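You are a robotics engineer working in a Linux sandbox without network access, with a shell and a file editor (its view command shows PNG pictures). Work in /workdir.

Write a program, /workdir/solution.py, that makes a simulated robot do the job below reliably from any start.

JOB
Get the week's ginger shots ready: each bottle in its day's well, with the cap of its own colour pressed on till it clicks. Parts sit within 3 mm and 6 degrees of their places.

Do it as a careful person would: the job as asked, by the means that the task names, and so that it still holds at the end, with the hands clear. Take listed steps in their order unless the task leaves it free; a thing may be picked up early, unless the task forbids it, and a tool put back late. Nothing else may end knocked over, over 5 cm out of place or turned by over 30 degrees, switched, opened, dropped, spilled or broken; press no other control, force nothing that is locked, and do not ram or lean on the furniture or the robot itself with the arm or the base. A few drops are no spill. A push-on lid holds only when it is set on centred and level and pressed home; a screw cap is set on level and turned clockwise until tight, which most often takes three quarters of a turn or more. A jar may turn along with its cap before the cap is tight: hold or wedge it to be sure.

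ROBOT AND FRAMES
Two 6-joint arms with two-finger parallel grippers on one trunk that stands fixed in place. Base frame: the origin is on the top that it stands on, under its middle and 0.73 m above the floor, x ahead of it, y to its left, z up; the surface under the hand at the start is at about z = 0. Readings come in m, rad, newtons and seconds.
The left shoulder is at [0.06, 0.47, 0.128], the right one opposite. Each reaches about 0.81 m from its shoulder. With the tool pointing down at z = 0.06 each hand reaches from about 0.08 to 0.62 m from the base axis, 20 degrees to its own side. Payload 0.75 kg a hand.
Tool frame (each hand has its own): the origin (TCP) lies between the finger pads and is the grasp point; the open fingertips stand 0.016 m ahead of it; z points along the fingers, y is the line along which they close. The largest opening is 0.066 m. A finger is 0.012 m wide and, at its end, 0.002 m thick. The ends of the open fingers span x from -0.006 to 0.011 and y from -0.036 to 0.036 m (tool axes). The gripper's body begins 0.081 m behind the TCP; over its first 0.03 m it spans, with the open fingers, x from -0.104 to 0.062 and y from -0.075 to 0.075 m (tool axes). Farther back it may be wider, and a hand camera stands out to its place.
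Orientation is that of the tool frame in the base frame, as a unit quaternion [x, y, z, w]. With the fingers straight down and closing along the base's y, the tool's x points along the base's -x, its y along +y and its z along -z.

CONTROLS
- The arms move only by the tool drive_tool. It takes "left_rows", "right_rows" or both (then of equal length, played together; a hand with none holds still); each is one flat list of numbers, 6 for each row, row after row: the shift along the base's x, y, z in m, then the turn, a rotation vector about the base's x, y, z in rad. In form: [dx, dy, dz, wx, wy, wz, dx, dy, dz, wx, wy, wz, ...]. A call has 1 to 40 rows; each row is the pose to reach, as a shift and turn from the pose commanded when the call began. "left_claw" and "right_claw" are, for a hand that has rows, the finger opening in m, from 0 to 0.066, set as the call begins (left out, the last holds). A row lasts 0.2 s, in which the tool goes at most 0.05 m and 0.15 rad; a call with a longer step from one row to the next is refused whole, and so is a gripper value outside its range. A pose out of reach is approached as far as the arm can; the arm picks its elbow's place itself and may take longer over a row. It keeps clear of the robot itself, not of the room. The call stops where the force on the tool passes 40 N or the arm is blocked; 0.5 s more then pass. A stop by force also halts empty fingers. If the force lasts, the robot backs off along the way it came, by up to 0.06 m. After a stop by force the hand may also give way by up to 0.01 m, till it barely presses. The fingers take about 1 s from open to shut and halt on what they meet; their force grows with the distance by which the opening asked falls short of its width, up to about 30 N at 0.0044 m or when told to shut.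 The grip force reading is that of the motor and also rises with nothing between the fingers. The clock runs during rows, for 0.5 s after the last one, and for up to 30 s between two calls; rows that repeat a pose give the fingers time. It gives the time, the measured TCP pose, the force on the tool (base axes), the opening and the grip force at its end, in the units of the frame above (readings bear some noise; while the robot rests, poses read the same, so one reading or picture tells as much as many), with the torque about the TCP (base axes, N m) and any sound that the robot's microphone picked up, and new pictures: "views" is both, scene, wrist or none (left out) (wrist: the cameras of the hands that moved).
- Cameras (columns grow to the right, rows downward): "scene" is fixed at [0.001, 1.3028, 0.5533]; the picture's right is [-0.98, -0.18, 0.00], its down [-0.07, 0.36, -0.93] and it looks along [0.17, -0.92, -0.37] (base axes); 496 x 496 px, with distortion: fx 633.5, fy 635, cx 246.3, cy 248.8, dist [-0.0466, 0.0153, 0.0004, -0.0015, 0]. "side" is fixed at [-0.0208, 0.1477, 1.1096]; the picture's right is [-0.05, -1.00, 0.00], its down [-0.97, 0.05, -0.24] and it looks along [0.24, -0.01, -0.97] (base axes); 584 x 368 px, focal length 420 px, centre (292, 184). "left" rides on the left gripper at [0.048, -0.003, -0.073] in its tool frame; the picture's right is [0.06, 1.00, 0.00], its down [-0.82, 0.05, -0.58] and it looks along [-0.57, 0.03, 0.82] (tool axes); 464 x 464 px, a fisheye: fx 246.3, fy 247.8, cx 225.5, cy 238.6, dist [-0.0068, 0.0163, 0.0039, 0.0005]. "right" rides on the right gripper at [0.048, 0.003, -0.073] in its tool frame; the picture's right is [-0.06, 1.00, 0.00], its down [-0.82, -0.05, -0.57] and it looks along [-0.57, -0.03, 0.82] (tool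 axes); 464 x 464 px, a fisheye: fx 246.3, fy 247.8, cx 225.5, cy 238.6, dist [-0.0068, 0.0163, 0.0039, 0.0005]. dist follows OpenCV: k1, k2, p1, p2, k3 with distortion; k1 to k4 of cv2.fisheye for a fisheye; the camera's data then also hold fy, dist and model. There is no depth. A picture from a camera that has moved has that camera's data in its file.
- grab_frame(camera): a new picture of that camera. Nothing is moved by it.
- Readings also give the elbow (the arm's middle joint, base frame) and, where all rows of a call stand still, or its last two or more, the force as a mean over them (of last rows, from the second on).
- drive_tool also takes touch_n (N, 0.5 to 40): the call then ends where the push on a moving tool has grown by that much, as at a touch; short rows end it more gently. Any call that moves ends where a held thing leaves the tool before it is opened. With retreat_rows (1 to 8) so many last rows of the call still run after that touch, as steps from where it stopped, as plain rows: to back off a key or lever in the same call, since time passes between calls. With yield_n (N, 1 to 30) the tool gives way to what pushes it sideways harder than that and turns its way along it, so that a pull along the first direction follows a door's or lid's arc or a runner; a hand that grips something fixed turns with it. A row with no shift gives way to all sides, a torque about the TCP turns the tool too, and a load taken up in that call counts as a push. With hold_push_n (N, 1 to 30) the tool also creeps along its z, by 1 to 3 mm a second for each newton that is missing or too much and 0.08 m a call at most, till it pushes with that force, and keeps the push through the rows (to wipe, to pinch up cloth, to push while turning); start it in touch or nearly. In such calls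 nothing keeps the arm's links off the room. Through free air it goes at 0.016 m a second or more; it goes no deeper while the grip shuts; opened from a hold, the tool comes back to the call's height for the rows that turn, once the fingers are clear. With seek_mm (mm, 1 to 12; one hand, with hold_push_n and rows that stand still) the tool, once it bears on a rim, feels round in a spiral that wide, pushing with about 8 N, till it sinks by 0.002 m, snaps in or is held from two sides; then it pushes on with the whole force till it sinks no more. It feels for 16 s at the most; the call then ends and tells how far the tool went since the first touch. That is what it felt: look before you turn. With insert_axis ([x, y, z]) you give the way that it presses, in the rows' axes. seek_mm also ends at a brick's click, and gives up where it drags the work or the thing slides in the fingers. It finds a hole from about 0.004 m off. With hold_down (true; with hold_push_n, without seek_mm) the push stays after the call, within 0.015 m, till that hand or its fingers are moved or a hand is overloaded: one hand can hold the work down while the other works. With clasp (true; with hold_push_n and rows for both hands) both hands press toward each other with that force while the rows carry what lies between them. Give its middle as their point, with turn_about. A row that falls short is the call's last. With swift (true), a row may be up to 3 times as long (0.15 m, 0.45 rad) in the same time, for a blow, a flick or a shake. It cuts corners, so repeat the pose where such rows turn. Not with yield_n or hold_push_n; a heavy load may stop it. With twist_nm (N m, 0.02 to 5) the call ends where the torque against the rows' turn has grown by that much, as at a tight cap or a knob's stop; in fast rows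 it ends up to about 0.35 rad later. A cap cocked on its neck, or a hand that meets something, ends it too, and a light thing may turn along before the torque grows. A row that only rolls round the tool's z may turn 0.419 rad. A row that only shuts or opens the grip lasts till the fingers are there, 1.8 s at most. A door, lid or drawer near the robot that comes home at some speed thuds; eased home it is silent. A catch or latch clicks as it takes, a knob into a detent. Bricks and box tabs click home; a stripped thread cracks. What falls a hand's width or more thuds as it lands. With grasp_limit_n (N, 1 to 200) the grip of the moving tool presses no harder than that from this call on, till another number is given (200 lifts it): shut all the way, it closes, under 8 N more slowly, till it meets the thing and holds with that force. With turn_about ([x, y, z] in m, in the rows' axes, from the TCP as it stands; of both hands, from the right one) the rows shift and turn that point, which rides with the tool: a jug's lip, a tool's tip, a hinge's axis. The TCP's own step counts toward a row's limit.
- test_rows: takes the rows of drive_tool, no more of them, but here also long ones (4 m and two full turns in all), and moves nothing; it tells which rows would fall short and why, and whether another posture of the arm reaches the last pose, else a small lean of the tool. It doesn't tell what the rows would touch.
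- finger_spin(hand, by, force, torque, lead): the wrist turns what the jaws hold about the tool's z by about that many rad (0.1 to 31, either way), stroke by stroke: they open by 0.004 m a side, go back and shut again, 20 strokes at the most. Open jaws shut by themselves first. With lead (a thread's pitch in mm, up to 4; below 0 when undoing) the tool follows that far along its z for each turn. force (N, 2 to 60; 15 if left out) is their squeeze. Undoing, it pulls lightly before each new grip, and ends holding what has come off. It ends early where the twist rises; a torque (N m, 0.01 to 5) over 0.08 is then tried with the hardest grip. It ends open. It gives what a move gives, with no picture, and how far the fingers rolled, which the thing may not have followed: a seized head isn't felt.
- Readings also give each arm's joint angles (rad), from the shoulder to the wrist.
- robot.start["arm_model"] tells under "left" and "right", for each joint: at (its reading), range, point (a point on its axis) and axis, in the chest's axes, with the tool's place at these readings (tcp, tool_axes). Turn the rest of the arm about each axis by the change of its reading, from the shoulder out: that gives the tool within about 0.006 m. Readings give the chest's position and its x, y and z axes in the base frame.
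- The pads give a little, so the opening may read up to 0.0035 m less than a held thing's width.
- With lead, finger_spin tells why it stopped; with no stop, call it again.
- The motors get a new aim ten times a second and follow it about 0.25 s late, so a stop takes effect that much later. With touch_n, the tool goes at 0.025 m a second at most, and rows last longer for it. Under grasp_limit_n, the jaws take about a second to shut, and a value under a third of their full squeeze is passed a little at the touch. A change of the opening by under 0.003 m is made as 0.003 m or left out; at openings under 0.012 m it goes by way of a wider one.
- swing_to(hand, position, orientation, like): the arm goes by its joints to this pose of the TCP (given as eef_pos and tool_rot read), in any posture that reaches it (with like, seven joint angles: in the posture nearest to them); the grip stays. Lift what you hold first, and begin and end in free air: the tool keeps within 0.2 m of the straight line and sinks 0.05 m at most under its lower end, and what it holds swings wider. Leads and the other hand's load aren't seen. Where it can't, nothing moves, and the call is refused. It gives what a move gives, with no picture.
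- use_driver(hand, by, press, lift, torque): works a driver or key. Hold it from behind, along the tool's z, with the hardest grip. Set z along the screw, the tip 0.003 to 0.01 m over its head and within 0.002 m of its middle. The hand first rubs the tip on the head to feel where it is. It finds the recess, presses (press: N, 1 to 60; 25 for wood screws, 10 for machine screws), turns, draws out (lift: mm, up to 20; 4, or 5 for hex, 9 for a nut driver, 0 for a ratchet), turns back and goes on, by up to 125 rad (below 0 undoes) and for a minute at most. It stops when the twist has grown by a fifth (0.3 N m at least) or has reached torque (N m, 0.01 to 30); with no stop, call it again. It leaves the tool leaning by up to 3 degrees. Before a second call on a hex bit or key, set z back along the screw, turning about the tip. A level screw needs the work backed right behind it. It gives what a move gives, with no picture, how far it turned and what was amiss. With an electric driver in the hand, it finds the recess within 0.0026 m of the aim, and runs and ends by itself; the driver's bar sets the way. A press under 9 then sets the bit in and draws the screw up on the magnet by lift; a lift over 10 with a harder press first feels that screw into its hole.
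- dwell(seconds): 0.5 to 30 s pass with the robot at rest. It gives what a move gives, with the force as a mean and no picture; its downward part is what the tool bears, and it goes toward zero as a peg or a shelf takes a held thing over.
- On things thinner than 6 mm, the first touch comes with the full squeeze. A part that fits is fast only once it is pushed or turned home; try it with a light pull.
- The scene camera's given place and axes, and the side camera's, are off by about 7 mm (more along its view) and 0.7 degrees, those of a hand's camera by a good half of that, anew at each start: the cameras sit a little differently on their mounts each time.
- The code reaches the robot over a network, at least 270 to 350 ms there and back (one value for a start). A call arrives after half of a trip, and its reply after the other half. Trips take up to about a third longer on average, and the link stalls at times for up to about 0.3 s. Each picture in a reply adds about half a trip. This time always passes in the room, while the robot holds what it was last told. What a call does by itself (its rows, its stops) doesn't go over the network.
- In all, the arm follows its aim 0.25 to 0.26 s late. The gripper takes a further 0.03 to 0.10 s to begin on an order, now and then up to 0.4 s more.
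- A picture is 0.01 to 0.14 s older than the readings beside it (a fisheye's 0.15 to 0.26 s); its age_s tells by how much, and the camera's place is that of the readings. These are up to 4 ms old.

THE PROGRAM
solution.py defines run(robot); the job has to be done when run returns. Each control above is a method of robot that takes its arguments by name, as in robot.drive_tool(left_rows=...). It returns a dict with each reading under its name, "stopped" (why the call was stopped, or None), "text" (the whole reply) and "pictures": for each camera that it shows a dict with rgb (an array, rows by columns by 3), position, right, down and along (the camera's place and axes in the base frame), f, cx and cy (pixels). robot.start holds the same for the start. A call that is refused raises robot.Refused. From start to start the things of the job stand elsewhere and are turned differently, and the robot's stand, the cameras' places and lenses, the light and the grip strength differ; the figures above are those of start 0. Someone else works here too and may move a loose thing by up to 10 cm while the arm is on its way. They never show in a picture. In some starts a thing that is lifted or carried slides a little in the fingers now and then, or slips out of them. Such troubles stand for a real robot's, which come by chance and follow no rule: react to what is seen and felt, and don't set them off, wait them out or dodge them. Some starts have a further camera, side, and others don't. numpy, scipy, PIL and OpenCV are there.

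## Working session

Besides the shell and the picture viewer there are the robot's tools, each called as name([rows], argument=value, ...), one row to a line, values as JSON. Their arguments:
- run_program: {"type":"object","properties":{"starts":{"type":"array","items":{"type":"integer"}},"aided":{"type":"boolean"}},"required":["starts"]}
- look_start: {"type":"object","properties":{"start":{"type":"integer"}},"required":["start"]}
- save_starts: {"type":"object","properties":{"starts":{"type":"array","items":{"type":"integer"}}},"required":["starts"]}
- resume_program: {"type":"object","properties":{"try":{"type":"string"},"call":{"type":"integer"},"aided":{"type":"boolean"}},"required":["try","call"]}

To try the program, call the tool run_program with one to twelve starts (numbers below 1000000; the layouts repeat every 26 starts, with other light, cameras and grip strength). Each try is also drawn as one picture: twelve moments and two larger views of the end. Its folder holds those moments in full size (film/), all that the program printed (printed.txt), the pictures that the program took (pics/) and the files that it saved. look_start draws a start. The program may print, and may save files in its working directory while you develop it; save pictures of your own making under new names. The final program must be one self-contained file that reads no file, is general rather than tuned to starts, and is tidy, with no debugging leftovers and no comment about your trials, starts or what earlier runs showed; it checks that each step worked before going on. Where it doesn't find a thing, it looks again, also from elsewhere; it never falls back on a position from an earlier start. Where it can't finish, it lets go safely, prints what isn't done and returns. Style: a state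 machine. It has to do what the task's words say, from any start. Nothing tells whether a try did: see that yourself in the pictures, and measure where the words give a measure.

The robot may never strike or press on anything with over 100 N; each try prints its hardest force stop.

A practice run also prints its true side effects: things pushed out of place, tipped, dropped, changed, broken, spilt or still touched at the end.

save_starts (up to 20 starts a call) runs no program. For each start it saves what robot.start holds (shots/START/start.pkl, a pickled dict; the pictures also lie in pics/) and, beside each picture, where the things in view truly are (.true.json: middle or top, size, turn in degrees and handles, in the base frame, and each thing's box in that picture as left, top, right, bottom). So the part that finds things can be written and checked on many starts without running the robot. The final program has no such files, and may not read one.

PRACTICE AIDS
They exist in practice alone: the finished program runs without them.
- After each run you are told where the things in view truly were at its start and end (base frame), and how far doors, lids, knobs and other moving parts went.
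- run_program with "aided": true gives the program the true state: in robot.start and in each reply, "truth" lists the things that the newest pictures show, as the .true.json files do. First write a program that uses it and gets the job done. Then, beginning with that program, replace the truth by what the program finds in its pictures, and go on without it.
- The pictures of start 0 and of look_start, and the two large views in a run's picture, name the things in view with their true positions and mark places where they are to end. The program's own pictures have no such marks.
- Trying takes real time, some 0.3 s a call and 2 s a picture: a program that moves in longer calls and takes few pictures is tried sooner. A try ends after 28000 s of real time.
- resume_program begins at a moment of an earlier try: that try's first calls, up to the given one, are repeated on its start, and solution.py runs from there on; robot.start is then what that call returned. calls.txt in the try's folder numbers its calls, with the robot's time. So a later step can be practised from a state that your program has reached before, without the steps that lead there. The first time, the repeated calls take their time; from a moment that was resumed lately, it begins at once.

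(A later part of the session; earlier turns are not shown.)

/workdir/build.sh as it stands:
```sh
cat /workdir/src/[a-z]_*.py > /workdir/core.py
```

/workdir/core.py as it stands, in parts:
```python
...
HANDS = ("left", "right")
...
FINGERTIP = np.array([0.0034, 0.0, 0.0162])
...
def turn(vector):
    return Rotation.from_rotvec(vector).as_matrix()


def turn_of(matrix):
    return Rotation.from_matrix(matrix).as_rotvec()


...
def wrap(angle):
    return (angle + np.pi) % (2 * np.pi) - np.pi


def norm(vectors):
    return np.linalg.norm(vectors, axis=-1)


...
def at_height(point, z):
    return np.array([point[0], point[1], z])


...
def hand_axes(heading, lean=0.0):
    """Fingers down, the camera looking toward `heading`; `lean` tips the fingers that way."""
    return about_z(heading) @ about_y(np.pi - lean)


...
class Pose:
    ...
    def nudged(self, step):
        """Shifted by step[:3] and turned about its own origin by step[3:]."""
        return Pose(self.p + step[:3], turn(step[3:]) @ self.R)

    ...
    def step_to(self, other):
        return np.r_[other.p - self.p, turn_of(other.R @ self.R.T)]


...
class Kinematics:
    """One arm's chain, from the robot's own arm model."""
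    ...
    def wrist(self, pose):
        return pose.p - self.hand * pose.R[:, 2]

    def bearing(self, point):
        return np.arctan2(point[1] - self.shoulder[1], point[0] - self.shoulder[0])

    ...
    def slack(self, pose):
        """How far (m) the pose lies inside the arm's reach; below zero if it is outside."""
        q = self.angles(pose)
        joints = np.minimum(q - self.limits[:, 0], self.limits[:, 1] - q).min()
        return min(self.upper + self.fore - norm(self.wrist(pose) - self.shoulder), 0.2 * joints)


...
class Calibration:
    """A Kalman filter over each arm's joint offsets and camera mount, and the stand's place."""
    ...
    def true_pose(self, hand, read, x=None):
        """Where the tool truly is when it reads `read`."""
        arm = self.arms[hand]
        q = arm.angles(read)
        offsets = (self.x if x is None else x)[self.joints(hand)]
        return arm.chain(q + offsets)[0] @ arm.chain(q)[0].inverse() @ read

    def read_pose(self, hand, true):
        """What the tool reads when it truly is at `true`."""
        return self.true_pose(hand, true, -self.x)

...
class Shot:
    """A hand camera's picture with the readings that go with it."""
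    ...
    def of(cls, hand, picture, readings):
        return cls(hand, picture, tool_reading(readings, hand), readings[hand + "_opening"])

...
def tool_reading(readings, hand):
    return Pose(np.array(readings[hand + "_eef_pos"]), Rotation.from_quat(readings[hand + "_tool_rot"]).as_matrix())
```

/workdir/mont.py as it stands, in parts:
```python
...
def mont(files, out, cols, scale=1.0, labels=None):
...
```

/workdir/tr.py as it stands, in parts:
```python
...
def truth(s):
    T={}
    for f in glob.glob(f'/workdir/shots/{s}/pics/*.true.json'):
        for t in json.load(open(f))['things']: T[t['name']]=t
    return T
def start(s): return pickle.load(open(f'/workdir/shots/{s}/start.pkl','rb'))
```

```bash
cd /workdir; cat src/b_cal.py
```

```text
# ---------------------------------------------------------------- fingers

def finger_edges(opening):
    """Points along both fingers' outlines in tool axes, with tangents and outward normals."""
    near, far = np.array([0.0084, 0.0002, 0.0166]), np.array([-0.0016, -0.0001, 0.0158])
    near_way, far_way = np.array([0.187, 0.480, -1]), np.array([-0.368, 0.104, -1])
    lines = [(near, near_way, np.linspace(0.003, 0.03, 12), (1, 0, 0)),
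             (near, far - near, np.linspace(0.2, 0.8, 5), (0, -1, 0)),
             (far, far_way, np.linspace(0.003, 0.045, 14), (0, -1, 0))]
    rows = np.array([(start + t * way + [0, opening / 2, 0], way, out) for start, way, ts, out in lines for t in ts])
    rows = np.concatenate([rows, rows * [1, -1, 1]])
    return rows[:, 0], rows[:, 1], rows[:, 2]


def hand_mask(view, mount, opening):
    """1 where the picture shows the room, 0 where it shows the hand or the lens's rim."""
    height, width = view.rgb.shape[:2]
    mask = np.zeros((height, width), np.uint8)
    cv2.circle(mask, tuple(int(c) for c in view.centre), 278, 1, -1)
    outline = np.array([[0.0084, 0, 0.0166], [0.014, 0.0145, -0.013], [0.019, 0.026, -0.028],
                        [0.026, 0.040, -0.030], [0.03, 0.09, -0.035], [-0.02, 0.09, -0.09],
                        [-0.04, 0.006, -0.09], [-0.03, 0.006, -0.05], [-0.0016, 0, 0.0158]])
    outline = np.concatenate([np.linspace(a, b, 6) for a, b in zip(outline, np.roll(outline, -1, 0))])
    for side in (1, -1):
        pixels = view.project((outline + [0, opening / 2, 0]) * [1, side, 1], mount)
        cv2.fillPoly(mask, [pixels.round().astype(np.int32)], 0)
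    mask[int(0.85 * height):] = 0
    return cv2.erode(mask, np.ones((5, 5)), borderValue=0).astype(np.float32)


# ---------------------------------------------------------------- the stand

def well_centre(day, z):
    return np.array([(day - 3) * WELL_PITCH, WELL_Y, z])


def stand_edges():
    """The stand's edges in its own axes: points, normals toward the marble, blur shift, day."""
    rows = []
    for day in range(7):
        centre = well_centre(day, STAND_TOP)
        rows += [(*(centre + WELL_RADIUS * n), *n, 0.46, day) for n in circle(20)]
        for side in (-1, 1) if COLOURS[day] != "white" else ():
            rows += [(centre[0] + t * TAG_HALF[0], TAG_Y + side * TAG_HALF[1], STAND_TOP + 0.001,
                      0, side, 0, 0, -1) for t in np.linspace(-0.8, 0.8, 6)]
            rows += [(centre[0] + side * TAG_HALF[0], TAG_Y + t * TAG_HALF[1], STAND_TOP + 0.001,
                      side, 0, 0, 0, -1) for t in (-0.5, 0, 0.5)]
    for side in (-1, 1):
        rows += [(t, side * STAND_HALF[1], STAND_TOP, 0, -side, 0, 0.2, -2) for t in np.linspace(-0.165, 0.165, 24)]
        rows += [(side * STAND_HALF[0], t, STAND_TOP, -side, 0, 0, 0.2, -2) for t in np.linspace(-0.035, 0.035, 8)]
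    rows = np.array(rows)
    return rows[:, :3], rows[:, 3:6], rows[:, 6], rows[:, 7].astype(int)


STAND_EDGES = stand_edges()
STAND_CELL = 0.003


def stand_template():
    """The stand from above in rough colours, one cell to STAND_CELL."""
    x, y = np.meshgrid(np.arange(-60, 61) * STAND_CELL, np.arange(-16, 17) * STAND_CELL)
    template = np.zeros(x.shape + (3,), np.float32) + np.float32([0.85, 0.72, 0.55])
    template[(abs(x) < STAND_HALF[0]) & (abs(y) < STAND_HALF[1])] = 0.85
    tags = [(0.85, 0.1, 0.1), (0.95, 0.45, 0.05), (0.9, 0.9, 0.9), (0.15, 0.55, 0.15),
            (0.15, 0.35, 0.75), (0.45, 0.15, 0.65), (0.15, 0.15, 0.15)]
    for day, colour in enumerate(tags):
        along = x - well_centre(day, 0)[0]
        template[np.hypot(along, y - WELL_Y) < WELL_RADIUS] = 0.3
        template[(abs(along) < TAG_HALF[0]) & (abs(y - TAG_Y) < TAG_HALF[1])] = colour
    return smooth(template)


def contrast_features(rgb):
    """Brightness and two colour contrasts; the colours count for more."""
    r, g, b = np.moveaxis(np.log(np.maximum(rgb, 0) + 0.15), -1, 0)
    return np.stack([(r + g + b) / 3, 1.2 * (r - g), 1.2 * (g - b)], -1).astype(np.float32)


def hidden_by(eye, points, cylinders):
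    """Which points lie behind upright cylinders (x, y, bottom, top, radius) as seen from the eye."""
    hidden = np.zeros(points.shape[:-1], bool)
    way = points - eye
    for x, y, bottom, top, radius in cylinders:
        first, last = (np.clip((z - eye[2]) / np.minimum(way[..., 2], -1e-6), 0, 1) for z in (top, bottom))
        to_axis = np.array([x, y]) - eye[:2]
        nearest = np.clip(way[..., :2] @ to_axis / ((way[..., :2] ** 2).sum(-1) + 1e-12), first, last)
        hidden |= (last > first) & (norm(nearest[..., None] * way[..., :2] - to_axis) < radius)
    return hidden


def match_stand(view, guess, distance, angles, cylinders=()):
    """The best match of the stand's top within `distance` of a guess: (score, pose)."""
    template, cells = contrast_features(stand_template()), int(distance / STAND_CELL)
    x, y = np.meshgrid(np.arange(-60 - cells, 61 + cells) * STAND_CELL, np.arange(-16 - cells, 17 + cells) * STAND_CELL)
    grid, best = np.dstack([x, y, np.full(x.shape, STAND_TOP)]), (0.0, guess)
    features = contrast_features(smooth(view.rgb) / np.percentile(view.rgb[:200].max(2), 80) * 0.85)
    ones = np.ones(template.shape[:2], np.float32)

    def sums(image, kernel):
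        return cv2.matchTemplate(np.ascontiguousarray(image), np.ascontiguousarray(kernel), cv2.TM_CCORR)

    for angle in angles:
        frame = Pose(guess.p, about_z(angle) @ guess.R)
        points = frame(grid)
        pixels = view.project(points)
        seen = np.float32((sample(view.mask, pixels) > 0.99) & ~hidden_by(view.pose.p, points, cylinders))
        patch = sample(features, pixels) * seen[..., None]
        count = np.maximum(sums(seen, ones), 1)
        cross, power_a, power_b = sums(patch, template), sums((patch ** 2).sum(2), ones), sums(seen, (template ** 2).sum(2))
        for channel in range(3):
            a, b = sums(patch[..., channel], ones), sums(seen, template[..., channel])
            cross, power_a, power_b = cross - a * b / count, power_a - a * a / count, power_b - b * b / count
        score = cross / np.sqrt(np.maximum(power_a * power_b, 1.0)) * (count / ones.size) ** 0.25
        row, column = np.unravel_index(np.argmax(score), score.shape)
        if score[row, column] > best[0]:
            best = score[row, column], Pose(frame(np.array([column - cells, row - cells, 0]) * STAND_CELL), frame.R)
    return best


def fit_stand(view, stand, prior, start, filled, cylinders, reaches):
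    """The correction to the camera's pose that lays the stand's edges onto the picture."""
    points, normals, blur, day = STAND_EDGES
    points, normals = stand(points), normals @ stand.R.T
    tangents, image = np.cross(UP, normals), smooth(view.rgb.min(2))
    eye = view.pose.p + start[:3]
    usable = ~np.isin(day, filled) & ~hidden_by(eye, points, cylinders)
    usable &= (day != -2) | (((eye - points) * normals).sum(1) > 0.002)

    def search(x, reach):
        pixels, across = picture_normals(view, points, tangents, normals, view.pose.nudged(x))
        edges, found = find_edges(image, pixels, across, reach, 8)
        return edges + blur[:, None] * across, across, found, usable & (sample(view.mask, pixels) > 0.99)

    return fit_edges(lambda x: view.project(points, view.pose.nudged(x)), search, start, prior, reaches)


# ---------------------------------------------------------------- calibration

class Calibration:
    """A Kalman filter over each arm's joint offsets and camera mount, and the stand's place."""
    JOINT_SPREAD = np.radians([0.8, 0.7, 0.7, 2.2, 1.0, 2.8])
    MOUNT_SPREAD = np.r_[0.003, 0.003, 0.005, [0.005] * 3]
    JITTER = spread([0.0005] * 3, [0.002] * 3)
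    STAND = slice(24, 27)

    def __init__(self, arms):
        self.arms = arms
        self.x = np.zeros(27)
        self.P = spread(*[self.JOINT_SPREAD, self.MOUNT_SPREAD] * 2, [1.0] * 3)

    @staticmethod
    def joints(hand):
        return slice(12 * HANDS.index(hand), 12 * HANDS.index(hand) + 6)

    @staticmethod
    def mount(hand):
        return slice(12 * HANDS.index(hand) + 6, 12 * HANDS.index(hand) + 12)

    def stand(self, x=None):
        px, py, yaw = (self.x if x is None else x)[self.STAND]
        return Pose(np.array([px, py, 0]), about_z(yaw))

    def reset_stand(self, pose):
        self.x[self.STAND] = pose.p[0], pose.p[1], np.arctan2(pose.R[1, 0], pose.R[0, 0])
        self.P[self.STAND, :] = self.P[:, self.STAND] = 0
        self.P[self.STAND, self.STAND] = spread(0.03, 0.03, 0.1)

    def true_pose(self, hand, read, x=None):
        """Where the tool truly is when it reads `read`."""
        arm = self.arms[hand]
        q = arm.angles(read)
        offsets = (self.x if x is None else x)[self.joints(hand)]
        return arm.chain(q + offsets)[0] @ arm.chain(q)[0].inverse() @ read

    def read_pose(self, hand, true):
        """What the tool reads when it truly is at `true`."""
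        return self.true_pose(hand, true, -self.x)

    def camera(self, shot, x=None):
        x = self.x if x is None else x
        return self.true_pose(shot.hand, shot.read, x) @ shot.stated.nudged(x[self.mount(shot.hand)])

    def view(self, shot):
        view = View(shot.picture, self.camera(shot))
        view.mount = shot.stated.nudged(self.x[self.mount(shot.hand)])
        view.mask = hand_mask(view, view.mount, shot.opening)
        return view

    def absorb(self, J, prior, step, posterior):
        gain = self.P @ J.T @ np.linalg.inv(prior)
        self.x += gain @ step
        self.P -= gain @ (prior - posterior) @ gain.T

    def learn_from_fingers(self, shot):
        """Places the camera on its hand by the open fingers' outlines."""
        view, image = self.view(shot), smooth(shot.picture["rgb"].max(2))
        points, tangents, outward = finger_edges(shot.opening)
        across, deep = np.arange(-0.015, 0.016, 0.001), np.arange(-0.015, 0.016, 0.003)
        shifts = np.array(list(itertools.product(across, across, deep))) @ view.mount.R.T
        pixels = view.project(points - shifts[:, None], view.mount)
        normals = picture_normals(view, points, tangents, outward, view.mount)[1]
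        contrast = np.log((sample(image, pixels + 3 * normals) + 30) / (sample(image, pixels - 3 * normals) + 30))
        start = np.r_[shifts[np.argmax(np.minimum(contrast, 0.5).sum(1))], 0, 0, 0]
        J = np.eye(27)[self.mount(shot.hand)]
        prior = J @ self.P @ J.T + spread([0.0005] * 3, [0.002] * 3)

        def search(x, reach):
            pixels, normals = picture_normals(view, points, tangents, outward, view.mount.nudged(x))
            edges, found = find_edges(image, pixels, normals, reach, 12)
            return edges, normals, found, np.ones(len(points), bool)

        step, posterior, good, _ = fit_edges(lambda x: view.project(points, view.mount.nudged(x)), search,
                                             start, prior, (6, 4, 3, 2, 2))
        if good.mean() < 0.75:
            return False
        self.absorb(J, prior, step, posterior)
        return True

    def learn_from_stand(self, shot, view, filled=(), cylinders=(), match=None):
        """Fits the stand in a picture.  If it fits, learns from it and corrects the view's pose."""
        stand = self.stand()
        active = np.r_[self.joints(shot.hand), self.mount(shot.hand), self.STAND]
        choose = np.eye(27)[active]

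        def relative(e):
            x = self.x + e @ choose
            return view.pose.step_to(stand @ self.stand(x).inverse() @ self.camera(shot, x))

        J = jacobian(relative, len(active))[1] @ choose
        prior = J @ self.P @ J.T + self.JITTER
        start = np.zeros(6) if match is None else view.pose.step_to(stand @ match.inverse() @ view.pose)
        step, posterior, good, visible = fit_stand(view, stand, prior, start, filled, cylinders, (5, 4, 3, 2, 2))
        view.fit = good.sum(), visible.sum()
        if good.sum() < 30 or good.sum() < 0.7 * visible.sum():
            return False
        seen_from = stand.inverse() @ view.pose.nudged(step)
        self.absorb(J, prior, step, posterior)
        self.P[self.joints(shot.hand), self.joints(shot.hand)] += spread([0.0004] * 6)
        self.P[self.STAND, self.STAND] += spread(0.0002, 0.0002, 0.0005)
        view.pose = self.stand() @ seen_from
        return True


@dataclass
class Shot:
    """A hand camera's picture with the readings that go with it."""
    hand: str
    picture: dict
    read: Pose
    opening: float

    @classmethod
    def of(cls, hand, picture, readings):
        return cls(hand, picture, tool_reading(readings, hand), readings[hand + "_opening"])

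    @property
    def stated(self):
        return self.read.inverse() @ stated_pose(self.picture)


def tool_reading(readings, hand):
    return Pose(np.array(readings[hand + "_eef_pos"]), Rotation.from_quat(readings[hand + "_tool_rot"]).as_matrix())
```

```bash
cd /workdir; cat exp.py; cat tr.py; cat mont.py; cat solution.py
```

```text
import pickle
from core import *
np.set_printoptions(precision=1,suppress=True,linewidth=170)
class X:
    def __init__(s,robot):
        s.robot=robot; st=s.last=robot.start; s.f=open('log.txt','w'); s.L=[('start',st,None)]
        s.T={t['name']:t for t in st['truth']}
        s.arms={h:Kinematics(st['arm_model'][h],np.array(st['chest position'])) for h in HANDS}
        s.cal=Calibration(s.arms); s.aim={h:tool_reading(st,h) for h in HANDS}; s.filled=[]
        m=s.T['marble shot stand']; s.cal.reset_stand(Pose(np.r_[m['centre'][:2],0],about_z(np.radians(m['yaw']))))
        s.cal.P[24:,24:]=spread(.0004,.0004,.005)
    def say(s,*a): print(*a,file=s.f,flush=True)
    def pose(s,h): return s.cal.true_pose(h,tool_reading(s.last,h))
    def call(s,fn,h,tag,**kw):
        r=getattr(s.robot,fn)(**kw); s.last=r
        for t in r.get('truth') or []: s.T[t['name']]=t
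        s.L.append((tag,r,s.cal.x.copy()))
        ex=[l for l in r['text'].split('\n') if not l.startswith(('left','right','chest','clock'))]
        s.say(len(s.L)-1,tag,h,r['clock'],'tip',s.pose(h)(FINGERTIP)*1e3,'lag',(tool_reading(r,h).p-s.aim[h].p)*1e3,'F',r[h+'_force'],'op',r[h+'_opening'],r[h+'_finger_force'],r['stopped'] or '',ex or '')
        if r['stopped']: s.aim[h]=tool_reading(r,h)
        return r
    def drive(s,h,step,tag,speed=.035,hold=1,claw=None,**kw):
        n=int(max(1,np.ceil(norm(step[:3])/speed),np.ceil(norm(step[3:])/.13)))
        rows=[step*(i+1)/n for i in range(n)]+[step]*hold
        if claw is not None: kw[h+'_claw']=claw
        s.aim[h]=s.aim[h].nudged(step)
        return s.call('drive_tool',h,tag,**{h+'_rows':[float(v) for v in np.ravel(rows)]},**kw)
    def go(s,h,T,tag='go',**kw): return s.drive(h,s.aim[h].step_to(s.cal.read_pose(h,T)),tag,**kw)
    def rel(s,h,T,tag='rel',**kw): return s.drive(h,tool_reading(s.last,h).step_to(s.cal.read_pose(h,T)),tag,**kw)
    def wristfix(s,h,pt,xy,**kw):
        T=s.pose(h); e=np.r_[(xy-T(pt))[:2],0]; w=s.arms[h].wrist(T); r=T(pt)-w
        om=np.cross(r,e)/(r@r); a=s.aim[h]; wa=s.arms[h].wrist(a)
        s.drive(h,np.r_[turn(om)@(a.p-wa)+wa-a.p,om],'wfix',**kw); s.say('    err',e*1e3,'->',(xy-s.pose(h)(pt))[:2]*1e3)
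    def look(s,h,fingers=False,match=False):
        sh=Shot.of(h,s.last['pictures'][h],s.last)
        if fingers: s.cal.learn_from_fingers(sh)
        v=s.cal.view(sh); p0=v.pose; st=s.cal.stand()
        cyl=[(*st(well_centre(d,0))[:2],0,.09,.018) for d in s.filled]
        mt=match_stand(v,st,.04,np.radians(np.arange(-6,7,2)))[1] if match else None
        ok=s.cal.learn_from_stand(sh,v,s.filled,cyl,mt); s.say('    look',ok,v.fit,p0.step_to(v.pose)[:3]*1e3); return v
    def at(s,tip,yaw,lean=0):
        R=hand_axes(yaw,lean); return Pose(np.array(tip)-R@FINGERTIP,R)
    def calibrate(s):
        c=s.cal.stand().p
        s.go('right',s.at((.25,-.42,.25),0))
        for h,sg in(('left',1),('right',-1)):
            for i,(dy,z,yaw) in enumerate([(.1,.2,0),(.06,.15,-1.3),(.12,.16,-2.3),(.08,.14,.6)]):
                p=np.array([c[0],max(sg*c[1]+dy,0.03)*sg,z]); s.go(h,s.at(p,yaw*sg),views='wrist'); s.look(h,True,i<2)
            s.go(h,s.at((.25,.42*sg,.25),-sg*.5))
    def save(s): pickle.dump(s.L,open('log.pkl','wb'))
import json,glob,pickle
import numpy as np
def truth(s):
    T={}
    for f in glob.glob(f'/workdir/shots/{s}/pics/*.true.json'):
        for t in json.load(open(f))['things']: T[t['name']]=t
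    return T
def start(s): return pickle.load(open(f'/workdir/shots/{s}/start.pkl','rb'))
import cv2, numpy as np, sys
def mont(files, out, cols, scale=1.0, labels=None):
    ims=[cv2.imread(f) if isinstance(f,str) else f for f in files]
    ims=[cv2.resize(i,None,fx=scale,fy=scale,interpolation=cv2.INTER_CUBIC if scale>1 else cv2.INTER_AREA) for i in ims]
    h=max(i.shape[0] for i in ims); w=max(i.shape[1] for i in ims)
    rows=(len(ims)+cols-1)//cols
    M=np.zeros((rows*h,cols*w,3),np.uint8)
    for k,i in enumerate(ims):
        r,c=divmod(k,cols); M[r*h:r*h+i.shape[0],c*w:c*w+i.shape[1]]=i
        if labels: cv2.putText(M,str(labels[k]),(c*w+4,r*h+16),0,0.5,(0,255,255),1)
    cv2.imwrite(out,M)
import numpy as np
def run(robot):
    f=open('log.txt','w')
    def say(r):
        t=[(t['centre'],t['tilt'],t['foot_top_z']) for t in r.get('truth') or [] if 'orange' in t['name']]
        print(r['clock'],r['right_eef_pos'],r['right_force'],r['right_opening'],r['stopped'],[l for l in r['text'].split('\n') if not l.startswith(('left','right','chest','clock'))],t,[k for k in r if not k.startswith(('left','right'))],file=f)
    for k in range(9):
        r=robot.drive_tool(right_rows=[0,0,-.0025,0,0,0,0,0,-.005,0,0,0,0,0,-.005,0,0,0],views='wrist'); say(r)
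        if 'click' in r['text'] or r['stopped']: break
    say(robot.drive_tool(right_rows=[0,0,.005*k+.012,0,0,0]*2,views='wrist'))
    say(robot.drive_tool(right_rows=[0]*6*3,right_claw=.05))
    say(robot.drive_tool(right_rows=[0,0,.03,0,0,0,0,0,.06,0,0,0,0,0,.06,0,0,0],views='wrist'))
```

View /workdir/start0/pics/000_scene.png

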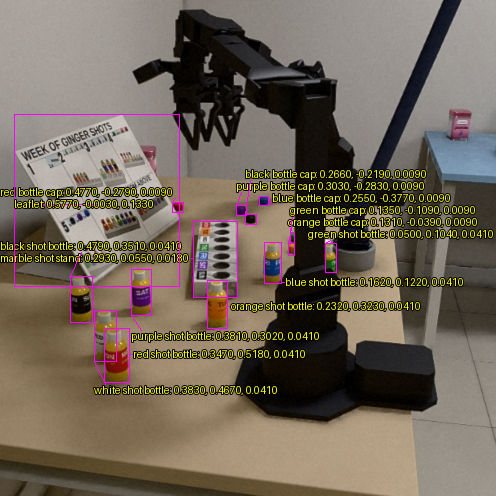

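View /workdir/start0/pics/000_side.png

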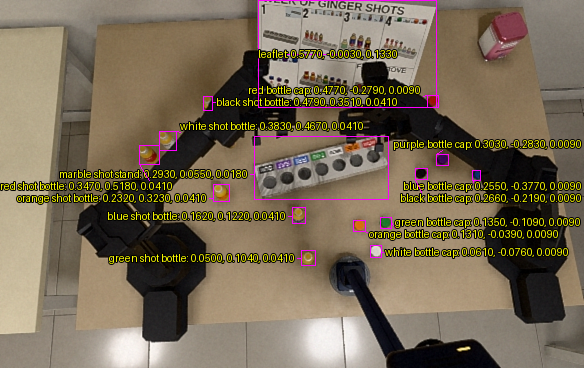

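```bash
cd /workdir; python -c "
from tr import *
T=truth(0)
for k in ['leaflet','lid','marble shot stand','red shot bottle','red bottle cap']: print(T[k])
s=start(0); print(s.keys()); print(s['arm_model']['left']['range'])
import numpy as np
from core import *
for i in range(26):
    T=truth(i); s=start(i); m=T['marble shot stand']; l=T.get('leaflet')
    print(i,'stand',np.round(m['centre'][:2],2),round(m['yaw']),'leaf',l and (np.round(l['centre'],2),round(l['yaw'])),'L',np.round(s['left_eef_pos'],2),'R',np.round(s['right_eef_pos'],2),len(T), 'side' in s['pictures'])
"
```

```text
{'name': 'leaflet', 'centre': [0.577, -0.003, 0.133], 'size': [0.42, 0.193, 0.265], 'yaw': -99.0, 'tilt': 0, 'foot_top_z': [0.0, 0.265], 'box': [5, 235, 240, 416]}Traceback (most recent call last):
  File "<string>", line 4, in <module>
    for k in ['leaflet','lid','marble shot stand','red shot bottle','red bottle cap']: print(T[k])
                                                                                             ~^^^
KeyError: 'lid'
```

```bash
cd /workdir; python -c "
from tr import *
s=start(0); print(s['arm_model']['left']['range'])
import numpy as np
from core import *
for i in range(26):
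    T=truth(i); s=start(i); m=T['marble shot stand']; l=T.get('leaflet'); d=T.get('lid')
    print(i,'stand',np.round(m['centre'][:2],2),round(m['yaw']),'leaf',l and (np.round(l['centre'][:2],2),round(l['yaw'])),'L',np.round(s['left_eef_pos'],2),'R',np.round(s['right_eef_pos'],2),len(T), 'side' in s['pictures'], d and np.round(d['centre'][:2],2))
"
```

```text
[[-3.05433, 3.05433], [-1.81514, 1.22173], [0.0, 0.0], [0.03491, 3.10669], [-3.05433, 3.05433], [-1.8326, 2.19911], [-3.05433, 3.05433]]
0 stand [0.29 0.06] 102 leaf (array([ 0.58, -0.  ]), -99) L [0.29 0.2  0.31] R [ 0.28 -0.04  0.26] 16 True None
1 stand [ 0.25 -0.04] 90 leaf (array([0.5 , 0.13]), -102) L [0.33 0.13 0.22] R [ 0.32 -0.15  0.22] 16 True None
2 stand [0.27 0.06] -89 leaf (array([ 0.58, -0.02]), -95) L [0.33 0.12 0.24] R [ 0.32 -0.16  0.22] 16 True None
3 stand [ 0.1  -0.18] 176 leaf (array([0.46, 0.02]), -94) L [0.29 0.01 0.22] R [ 0.39 -0.39  0.27] 16 True None
4 stand [ 0.24 -0.17] -7 leaf (array([ 0.61, -0.06]), -77) L [0.35 0.05 0.22] R [ 0.35 -0.32  0.22] 16 True None
5 stand [0.23 0.1 ] -1 leaf None L [0.43 0.34 0.22] R [ 0.39 -0.47  0.21] 16 True [ 0.59 -0.48]
6 stand [ 0.19 -0.08] -62 leaf (array([0.6 , 0.05]), -81) L [0.35 0.04 0.22] R [ 0.3  -0.19  0.26] 16 True None
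7 stand [ 0.27 -0.05] -87 leaf (array([ 0.59, -0.08]), -97) L [0.32 0.15 0.27] R [ 0.3  -0.18  0.26] 16 True None
8 stand [ 0.26 -0.06] -123 leaf None L [0.3  0.19 0.29] R [ 0.34 -0.08  0.22] 15 True None
9 stand [ 0.27 -0.05] -90 leaf (array([0.61, 0.06]), -99) L [0.33 0.12 0.22] R [ 0.27 -0.1   0.27] 16 True None
10 stand [0.17 0.08] 86 leaf (array([ 0.61, -0.01]), -77) L [0.3  0.29 0.32] R [ 0.29 -0.03  0.27] 16 True None
11 stand [ 0.29 -0.09] -95 leaf (array([0.58, 0.08]), -93) L [0.34 0.08 0.22] R [ 0.35 -0.23  0.24] 16 True None
12 stand [0.26 0.04] -88 leaf (array([0.6 , 0.17]), -85) L [0.32 0.14 0.22] R [ 0.34 -0.1   0.22] 16 True None
13 stand [ 0.28 -0.01] 108 leaf (array([0.57, 0.01]), -88) L [0.3  0.29 0.31] R [ 0.29 -0.02  0.22] 16 True None
14 stand [ 0.1  -0.19] 180 leaf (array([0.59, 0.07]), -88) L [0.29 0.01 0.22] R [ 0.33 -0.26  0.28] 16 True None
15 stand [ 0.2  -0.11] -90 leaf (array([ 0.56, -0.06]), -85) L [0.33 0.12 0.22] R [ 0.32 -0.15  0.22] 16 True None
16 stand [0.18 0.04] -71 leaf (array([ 0.6, -0.1]), -96) L [0.35 0.23 0.22] R [ 0.33 -0.11  0.22] 16 True None
17 stand [ 0.3  -0.07] 137 leaf (array([0.6 , 0.03]), -95) L [0.29 0.02 0.22] R [ 0.34 -0.34  0.3 ] 16 True None
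18 stand [0.27 0.07] -89 leaf (array([0.62, 0.08]), -97) L [0.28 0.07 0.28] R [ 0.34 -0.24  0.26] 16 True None
19 stand [ 0.25 -0.11] 96 leaf (array([ 0.6 , -0.07]), -89) L [ 0.29 -0.    0.22] R [ 0.38 -0.32  0.26] 16 True None
20 stand [0.2  0.05] -92 leaf (array([0.59, 0.06]), -90) L [0.32 0.14 0.22] R [ 0.32 -0.14  0.22] 16 True None
21 stand [ 0.26 -0.08] -89 leaf (array([ 0.62, -0.01]), -89) L [0.35 0.06 0.22] R [ 0.34 -0.25  0.27] 16 True None
22 stand [ 0.26 -0.05] -89 leaf (array([ 0.6 , -0.11]), -91) L [0.35 0.05 0.22] R [ 0.29 -0.21  0.3 ] 16 True None
23 stand [0.14 0.12] -102 leaf None L [0.27 0.32 0.35] R [ 0.39 -0.47  0.2 ] 16 True [ 0.64 -0.48]
24 stand [ 0.33 -0.16] 86 leaf (array([ 0.58, -0.06]), -93) L [0.34 0.08 0.22] R [ 0.28 -0.22  0.3 ] 16 True None
25 stand [0.16 0.  ] -89 leaf (array([0.48, 0.09]), -95) L [0.35 0.04 0.22] R [ 0.28 -0.21  0.31] 16 True None
```

```bash
cd /workdir; cat > src/c_rig.py <<'EOF'


# ---------------------------------------------------------------- moving the arms

def side_of(hand):
    return 1 if hand == "left" else -1


def other(hand):
    return HANDS[1 - HANDS.index(hand)]


def stance(tip, heading, lean=0.0):
    """The tool's pose with its fingertips at `tip`."""
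    R = hand_axes(heading, lean)
    return Pose(np.asarray(tip, float) - R @ FINGERTIP, R)


def attitude(R):
    """The tool's heading, and its tilt from straight down in its own axes."""
    heading = np.arctan2(-R[0, 1], R[1, 1])
    return heading, turn_of(hand_axes(heading).T @ R)


def line(arm, start, end, stride=0.035):
    """Poses along a straight line, turning the way that keeps the wrist's roll in range."""
    (first, first_tilt), (last, last_tilt) = attitude(start.R), attitude(end.R)
    before, after = arm.bearing(arm.wrist(start)), arm.bearing(arm.wrist(end))
    swing = wrap(last - after) - wrap(first - before) + wrap(after - before)
    count = int(max(norm(end.p - start.p) / stride, np.hypot(swing, norm(last_tilt - first_tilt)) / 0.125)) + 1
    return [Pose(start.p + t * (end.p - start.p),
                 hand_axes(first + t * swing) @ turn(first_tilt + t * (last_tilt - first_tilt)))
            for t in np.arange(1, count + 1) / count]


class Rig:
    """Drives the arms in calibrated poses and keeps their newest readings."""

    def __init__(self, robot):
        self.robot, self.readings = robot, robot.start
        chest = np.array(robot.start["chest position"])
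        self.arms = {hand: Kinematics(robot.start["arm_model"][hand], chest) for hand in HANDS}
        self.calibration = Calibration(self.arms)
        self.aim = {hand: self.reading(hand) for hand in HANDS}
        self.sounds = []

    def reading(self, hand):
        return tool_reading(self.readings, hand)

    def pose(self, hand):
        return self.calibration.true_pose(hand, self.reading(hand))

    def opening(self, hand):
        return self.readings[hand + "_opening"]

    def drive(self, hand, aims, claw=None, **options):
        """Commands the aims one after another.  False if the arm was stopped on the way."""
        for first in range(0, len(aims), 20):
            part = aims[first:first + 20]
            options[hand + "_rows"] = [float(v) for aim in part for v in self.aim[hand].step_to(aim)]
            if claw is not None and first == 0:
                self.readings = self.robot.drive_tool(**options, **{hand + "_claw": float(claw)})
            else:
                self.readings = self.robot.drive_tool(**options)
            if self.readings.get("heard"):
                self.sounds.append(str(self.readings["heard"]))
            lost = self.readings["stopped"] or norm(self.reading(hand).p - part[-1].p) > 0.06
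            self.aim[hand] = self.reading(hand) if lost else part[-1]
            if lost:
                return False
        return True

    def go(self, hand, *poses, stride=0.035, **options):
        """Commands straight lines through the poses; the soft joints leave the tool a little off."""
        aims = [self.aim[hand]]
        for pose in poses:
            aims += line(self.arms[hand], aims[-1], self.calibration.read_pose(hand, pose), stride)
        return self.drive(hand, aims[1:] + aims[-1:], **options)

    def step(self, hand, step, stride=0.02, **options):
        """Shifts and turns the command by a short step."""
        count = int(max(norm(step[:3]) / stride, norm(step[3:]) / 0.1)) + 1
        aims = [self.aim[hand].nudged(step * min(1, row / count)) for row in range(1, count + 2)]
        return self.drive(hand, aims, **options)

    def close_in(self, hand, pose, **options):
        """Adds to the command what the tool still lacks of a pose near by."""
        return self.step(hand, self.reading(hand).step_to(self.calibration.read_pose(hand, pose)), **options)

    def centre(self, hand, point, target, within=0.0005):
        """Brings a point of the tool over a target with the wrist, which has the least friction."""
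        arm = self.arms[hand]
        for _ in range(4):
            pose, aim = self.pose(hand), self.aim[hand]
            error, lever = at_height(target - pose(point), 0), pose(point) - arm.wrist(pose)
            if norm(error) < within:
                break
            swing, tail = np.cross(lever, error) / (lever @ lever), aim.p - arm.wrist(aim)
            self.step(hand, np.r_[turn(swing) @ tail - tail, swing])
        return norm((target - self.pose(hand)(point))[:2])

    def grip(self, hand, opening):
        self.drive(hand, [self.aim[hand]] * 3, claw=opening)

    def shoot(self, hand):
        self.drive(hand, [self.aim[hand]], views="wrist")
        return Shot.of(hand, self.readings["pictures"][hand], self.readings)
EOF
sh build.sh
cat > solution.py <<'EOF'
import sys,pickle; sys.path.insert(0,'/workdir')
from core import *
SURVEY=[(0.26,0.48,-90),(0.26,0.43,-120),(0.14,0.18,-120),(0.22,0.18,-90),(0.26,0.33,-60),(0.26,0.33,-30),(0.24,0.40,0)]
def run(robot):
    rig=Rig(robot); shots=[]; T={t['name']:t for t in robot.start['truth']}
    def park(h): return stance((0.26,0.52*side_of(h),0.29),0)
    for h in HANDS:
        p=rig.pose(h); rig.go(h,Pose(at_height(p.p,max(p.p[2],0.3)),p.R) if rig.arms[h].slack(Pose(at_height(p.p,0.3),p.R))>0.01 else p,park(h))
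    for h in HANDS:
        for x,y,a in SURVEY:
            ok=rig.go(h,stance((x,y*side_of(h),0.284),np.radians(a)*side_of(h)))
            shots.append((rig.shoot(h),{k:v for k,v in rig.readings.items() if k!='pictures'}))
            if not ok: print('stopped',h,x,y,a,rig.readings['stopped'])
            for t in rig.readings['truth']: T[t['name']]=t
        rig.go(h,park(h))
    pickle.dump((robot.start,shots,T),open('survey.pkl','wb'))
EOF
```

```text
(no output)
```

run_program(starts=[0,1], aided=true)

```text
start 0: the program ran to its end; ended at 61 s after 32 calls; force stops 0; side effects: none; picture: runs/007_start0/film.png
truly, at the start (base frame, m): marble shot stand middle [0.293, 0.055, 0.018], turned 102.0 degrees; red shot bottle middle [0.347, 0.518, 0.041], turned -88.0 degrees; orange shot bottle middle [0.232, 0.323, 0.041], turned -119.0 degrees; white shot bottle middle [0.383, 0.467, 0.041], turned -93.0 degrees; green shot bottle middle [0.05, 0.104, 0.041], turned 137.0 degrees; blue shot bottle middle [0.162, 0.122, 0.041], turned -106.0 degrees; purple shot bottle middle [0.381, 0.302, 0.041], turned 93.0 degrees; black shot bottle middle [0.479, 0.351, 0.041], turned -94.0 degrees; red bottle cap middle [0.477, -0.279, 0.009], turned 66.0 degrees; orange bottle cap middle [0.131, -0.039, 0.009], turned -95.0 degrees; white bottle cap middle [0.061, -0.076, 0.009], turned -147.0 degrees; green bottle cap middle [0.135, -0.109, 0.009], turned -166.0 degrees; blue bottle cap middle [0.255, -0.377, 0.009], turned -96.0 degrees; purple bottle cap middle [0.303, -0.283, 0.009], turned 38.0 degrees; black bottle cap middle [0.266, -0.219, 0.009], turned -1.0 degrees; leaflet middle [0.577, -0.003, 0.133], turned -99.0 degrees
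truly, at the end (base frame, m): marble shot stand middle [0.293, 0.055, 0.018], turned 102.0 degrees; red shot bottle middle [0.347, 0.518, 0.041], turned -88.0 degrees; orange shot bottle middle [0.232, 0.323, 0.041], turned -119.0 degrees; white shot bottle middle [0.383, 0.467, 0.041], turned -93.0 degrees; green shot bottle middle [0.05, 0.104, 0.041], turned 137.0 degrees; blue shot bottle middle [0.162, 0.122, 0.041], turned -106.0 degrees; purple shot bottle middle [0.381, 0.302, 0.041], turned 93.0 degrees; black shot bottle middle [0.479, 0.351, 0.041], turned -94.0 degrees; red bottle cap middle [0.477, -0.279, 0.009], turned 66.0 degrees; orange bottle cap middle [0.131, -0.039, 0.009], turned -95.0 degrees; white bottle cap middle [0.061, -0.076, 0.009], turned -147.0 degrees; green bottle cap middle [0.135, -0.109, 0.009], turned -166.0 degrees; blue bottle cap middle [0.255, -0.377, 0.009], turned -96.0 degrees; purple bottle cap middle [0.303, -0.283, 0.009], turned 38.0 degrees; black bottle cap middle [0.266, -0.219, 0.009], turned -1.0 degrees; lid middle [0.64, -0.48, 0.107], turned -78.0 degrees

start 1: the program ran to its end; ended at 65 s after 32 calls; force stops 0; side effects: none; picture: runs/007_start1/film.png
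truly, at the start (base frame, m): marble shot stand middle [0.254, -0.044, 0.018], turned 90.0 degrees; red shot bottle middle [0.263, 0.264, 0.041], turned -26.0 degrees; orange shot bottle middle [0.234, 0.197, 0.041], turned -40.0 degrees; white shot bottle middle [0.121, 0.166, 0.041], turned -34.0 degrees; green shot bottle middle [0.139, 0.018, 0.041], turned -56.0 degrees; blue shot bottle middle [0.111, 0.083, 0.041], turned -64.0 degrees; purple shot bottle middle [0.301, 0.335, 0.041], turned -37.0 degrees; black shot bottle middle [0.121, 0.315, 0.041], turned 63.0 degrees; red bottle cap middle [0.147, -0.09, 0.009], turned -128.0 degrees; orange bottle cap middle [0.208, -0.342, 0.009], turned -42.0 degrees; white bottle cap middle [0.357, -0.32, 0.009], turned -123.0 degrees; green bottle cap middle [0.068, -0.048, 0.009], turned -176.0 degrees; blue bottle cap middle [0.102, -0.151, 0.009], turned -25.0 degrees; purple bottle cap middle [0.054, 0.077, 0.009], turned 58.0 degrees; black bottle cap middle [0.381, -0.17, 0.009], turned -100.0 degrees; leaflet middle [0.505, 0.127, 0.133], turned -102.0 degrees
truly, at the end (base frame, m): marble shot stand middle [0.254, -0.044, 0.018], turned 90.0 degrees; red shot bottle middle [0.263, 0.264, 0.041], turned -26.0 degrees; orange shot bottle middle [0.234, 0.197, 0.041], turned -40.0 degrees; white shot bottle middle [0.121, 0.166, 0.041], turned -34.0 degrees; green shot bottle middle [0.139, 0.018, 0.041], turned -56.0 degrees; blue shot bottle middle [0.111, 0.083, 0.041], turned -64.0 degrees; purple shot bottle middle [0.301, 0.335, 0.041], turned -37.0 degrees; black shot bottle middle [0.121, 0.315, 0.041], turned 63.0 degrees; red bottle cap middle [0.147, -0.09, 0.009], turned -128.0 degrees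; orange bottle cap middle [0.208, -0.342, 0.009], turned -42.0 degrees; white bottle cap middle [0.357, -0.32, 0.009], turned -123.0 degrees; green bottle cap middle [0.068, -0.048, 0.009], turned -176.0 degrees; blue bottle cap middle [0.102, -0.151, 0.009], turned -25.0 degrees; purple bottle cap middle [0.054, 0.077, 0.009], turned 58.0 degrees; black bottle cap middle [0.381, -0.17, 0.009], turned -100.0 degrees; lid middle [0.54, -0.53, 0.107], turned -78.0 degrees
```

```bash
cd /workdir; python -c "
import pickle,cv2
from core import *
from mont import mont
st,shots,T=pickle.load(open('runs/007_start1/survey.pkl','rb'))
mont([s.picture['rgb'][:400,:,::-1].copy() for s,r in shots],'v/a.png',4,0.9)
print([(k,v) for k,v in shots[0][1].items() if not k.startswith(('left','right','truth','text'))], shots[0][0].picture.keys())
"
```

```text
[('stopped', None), ('clock', 12.7), ('chest position', [0.0, 0.0, 0.128]), ('chest axes', [[1.0, 0.0, 0.0], [0.0, 1.0, 0.0], [0.0, 0.0, 1.0]])] dict_keys(['position', 'right', 'down', 'along', 'f', 'cx', 'cy', 'fy', 'dist', 'model', 'age_s', 'rgb'])
```

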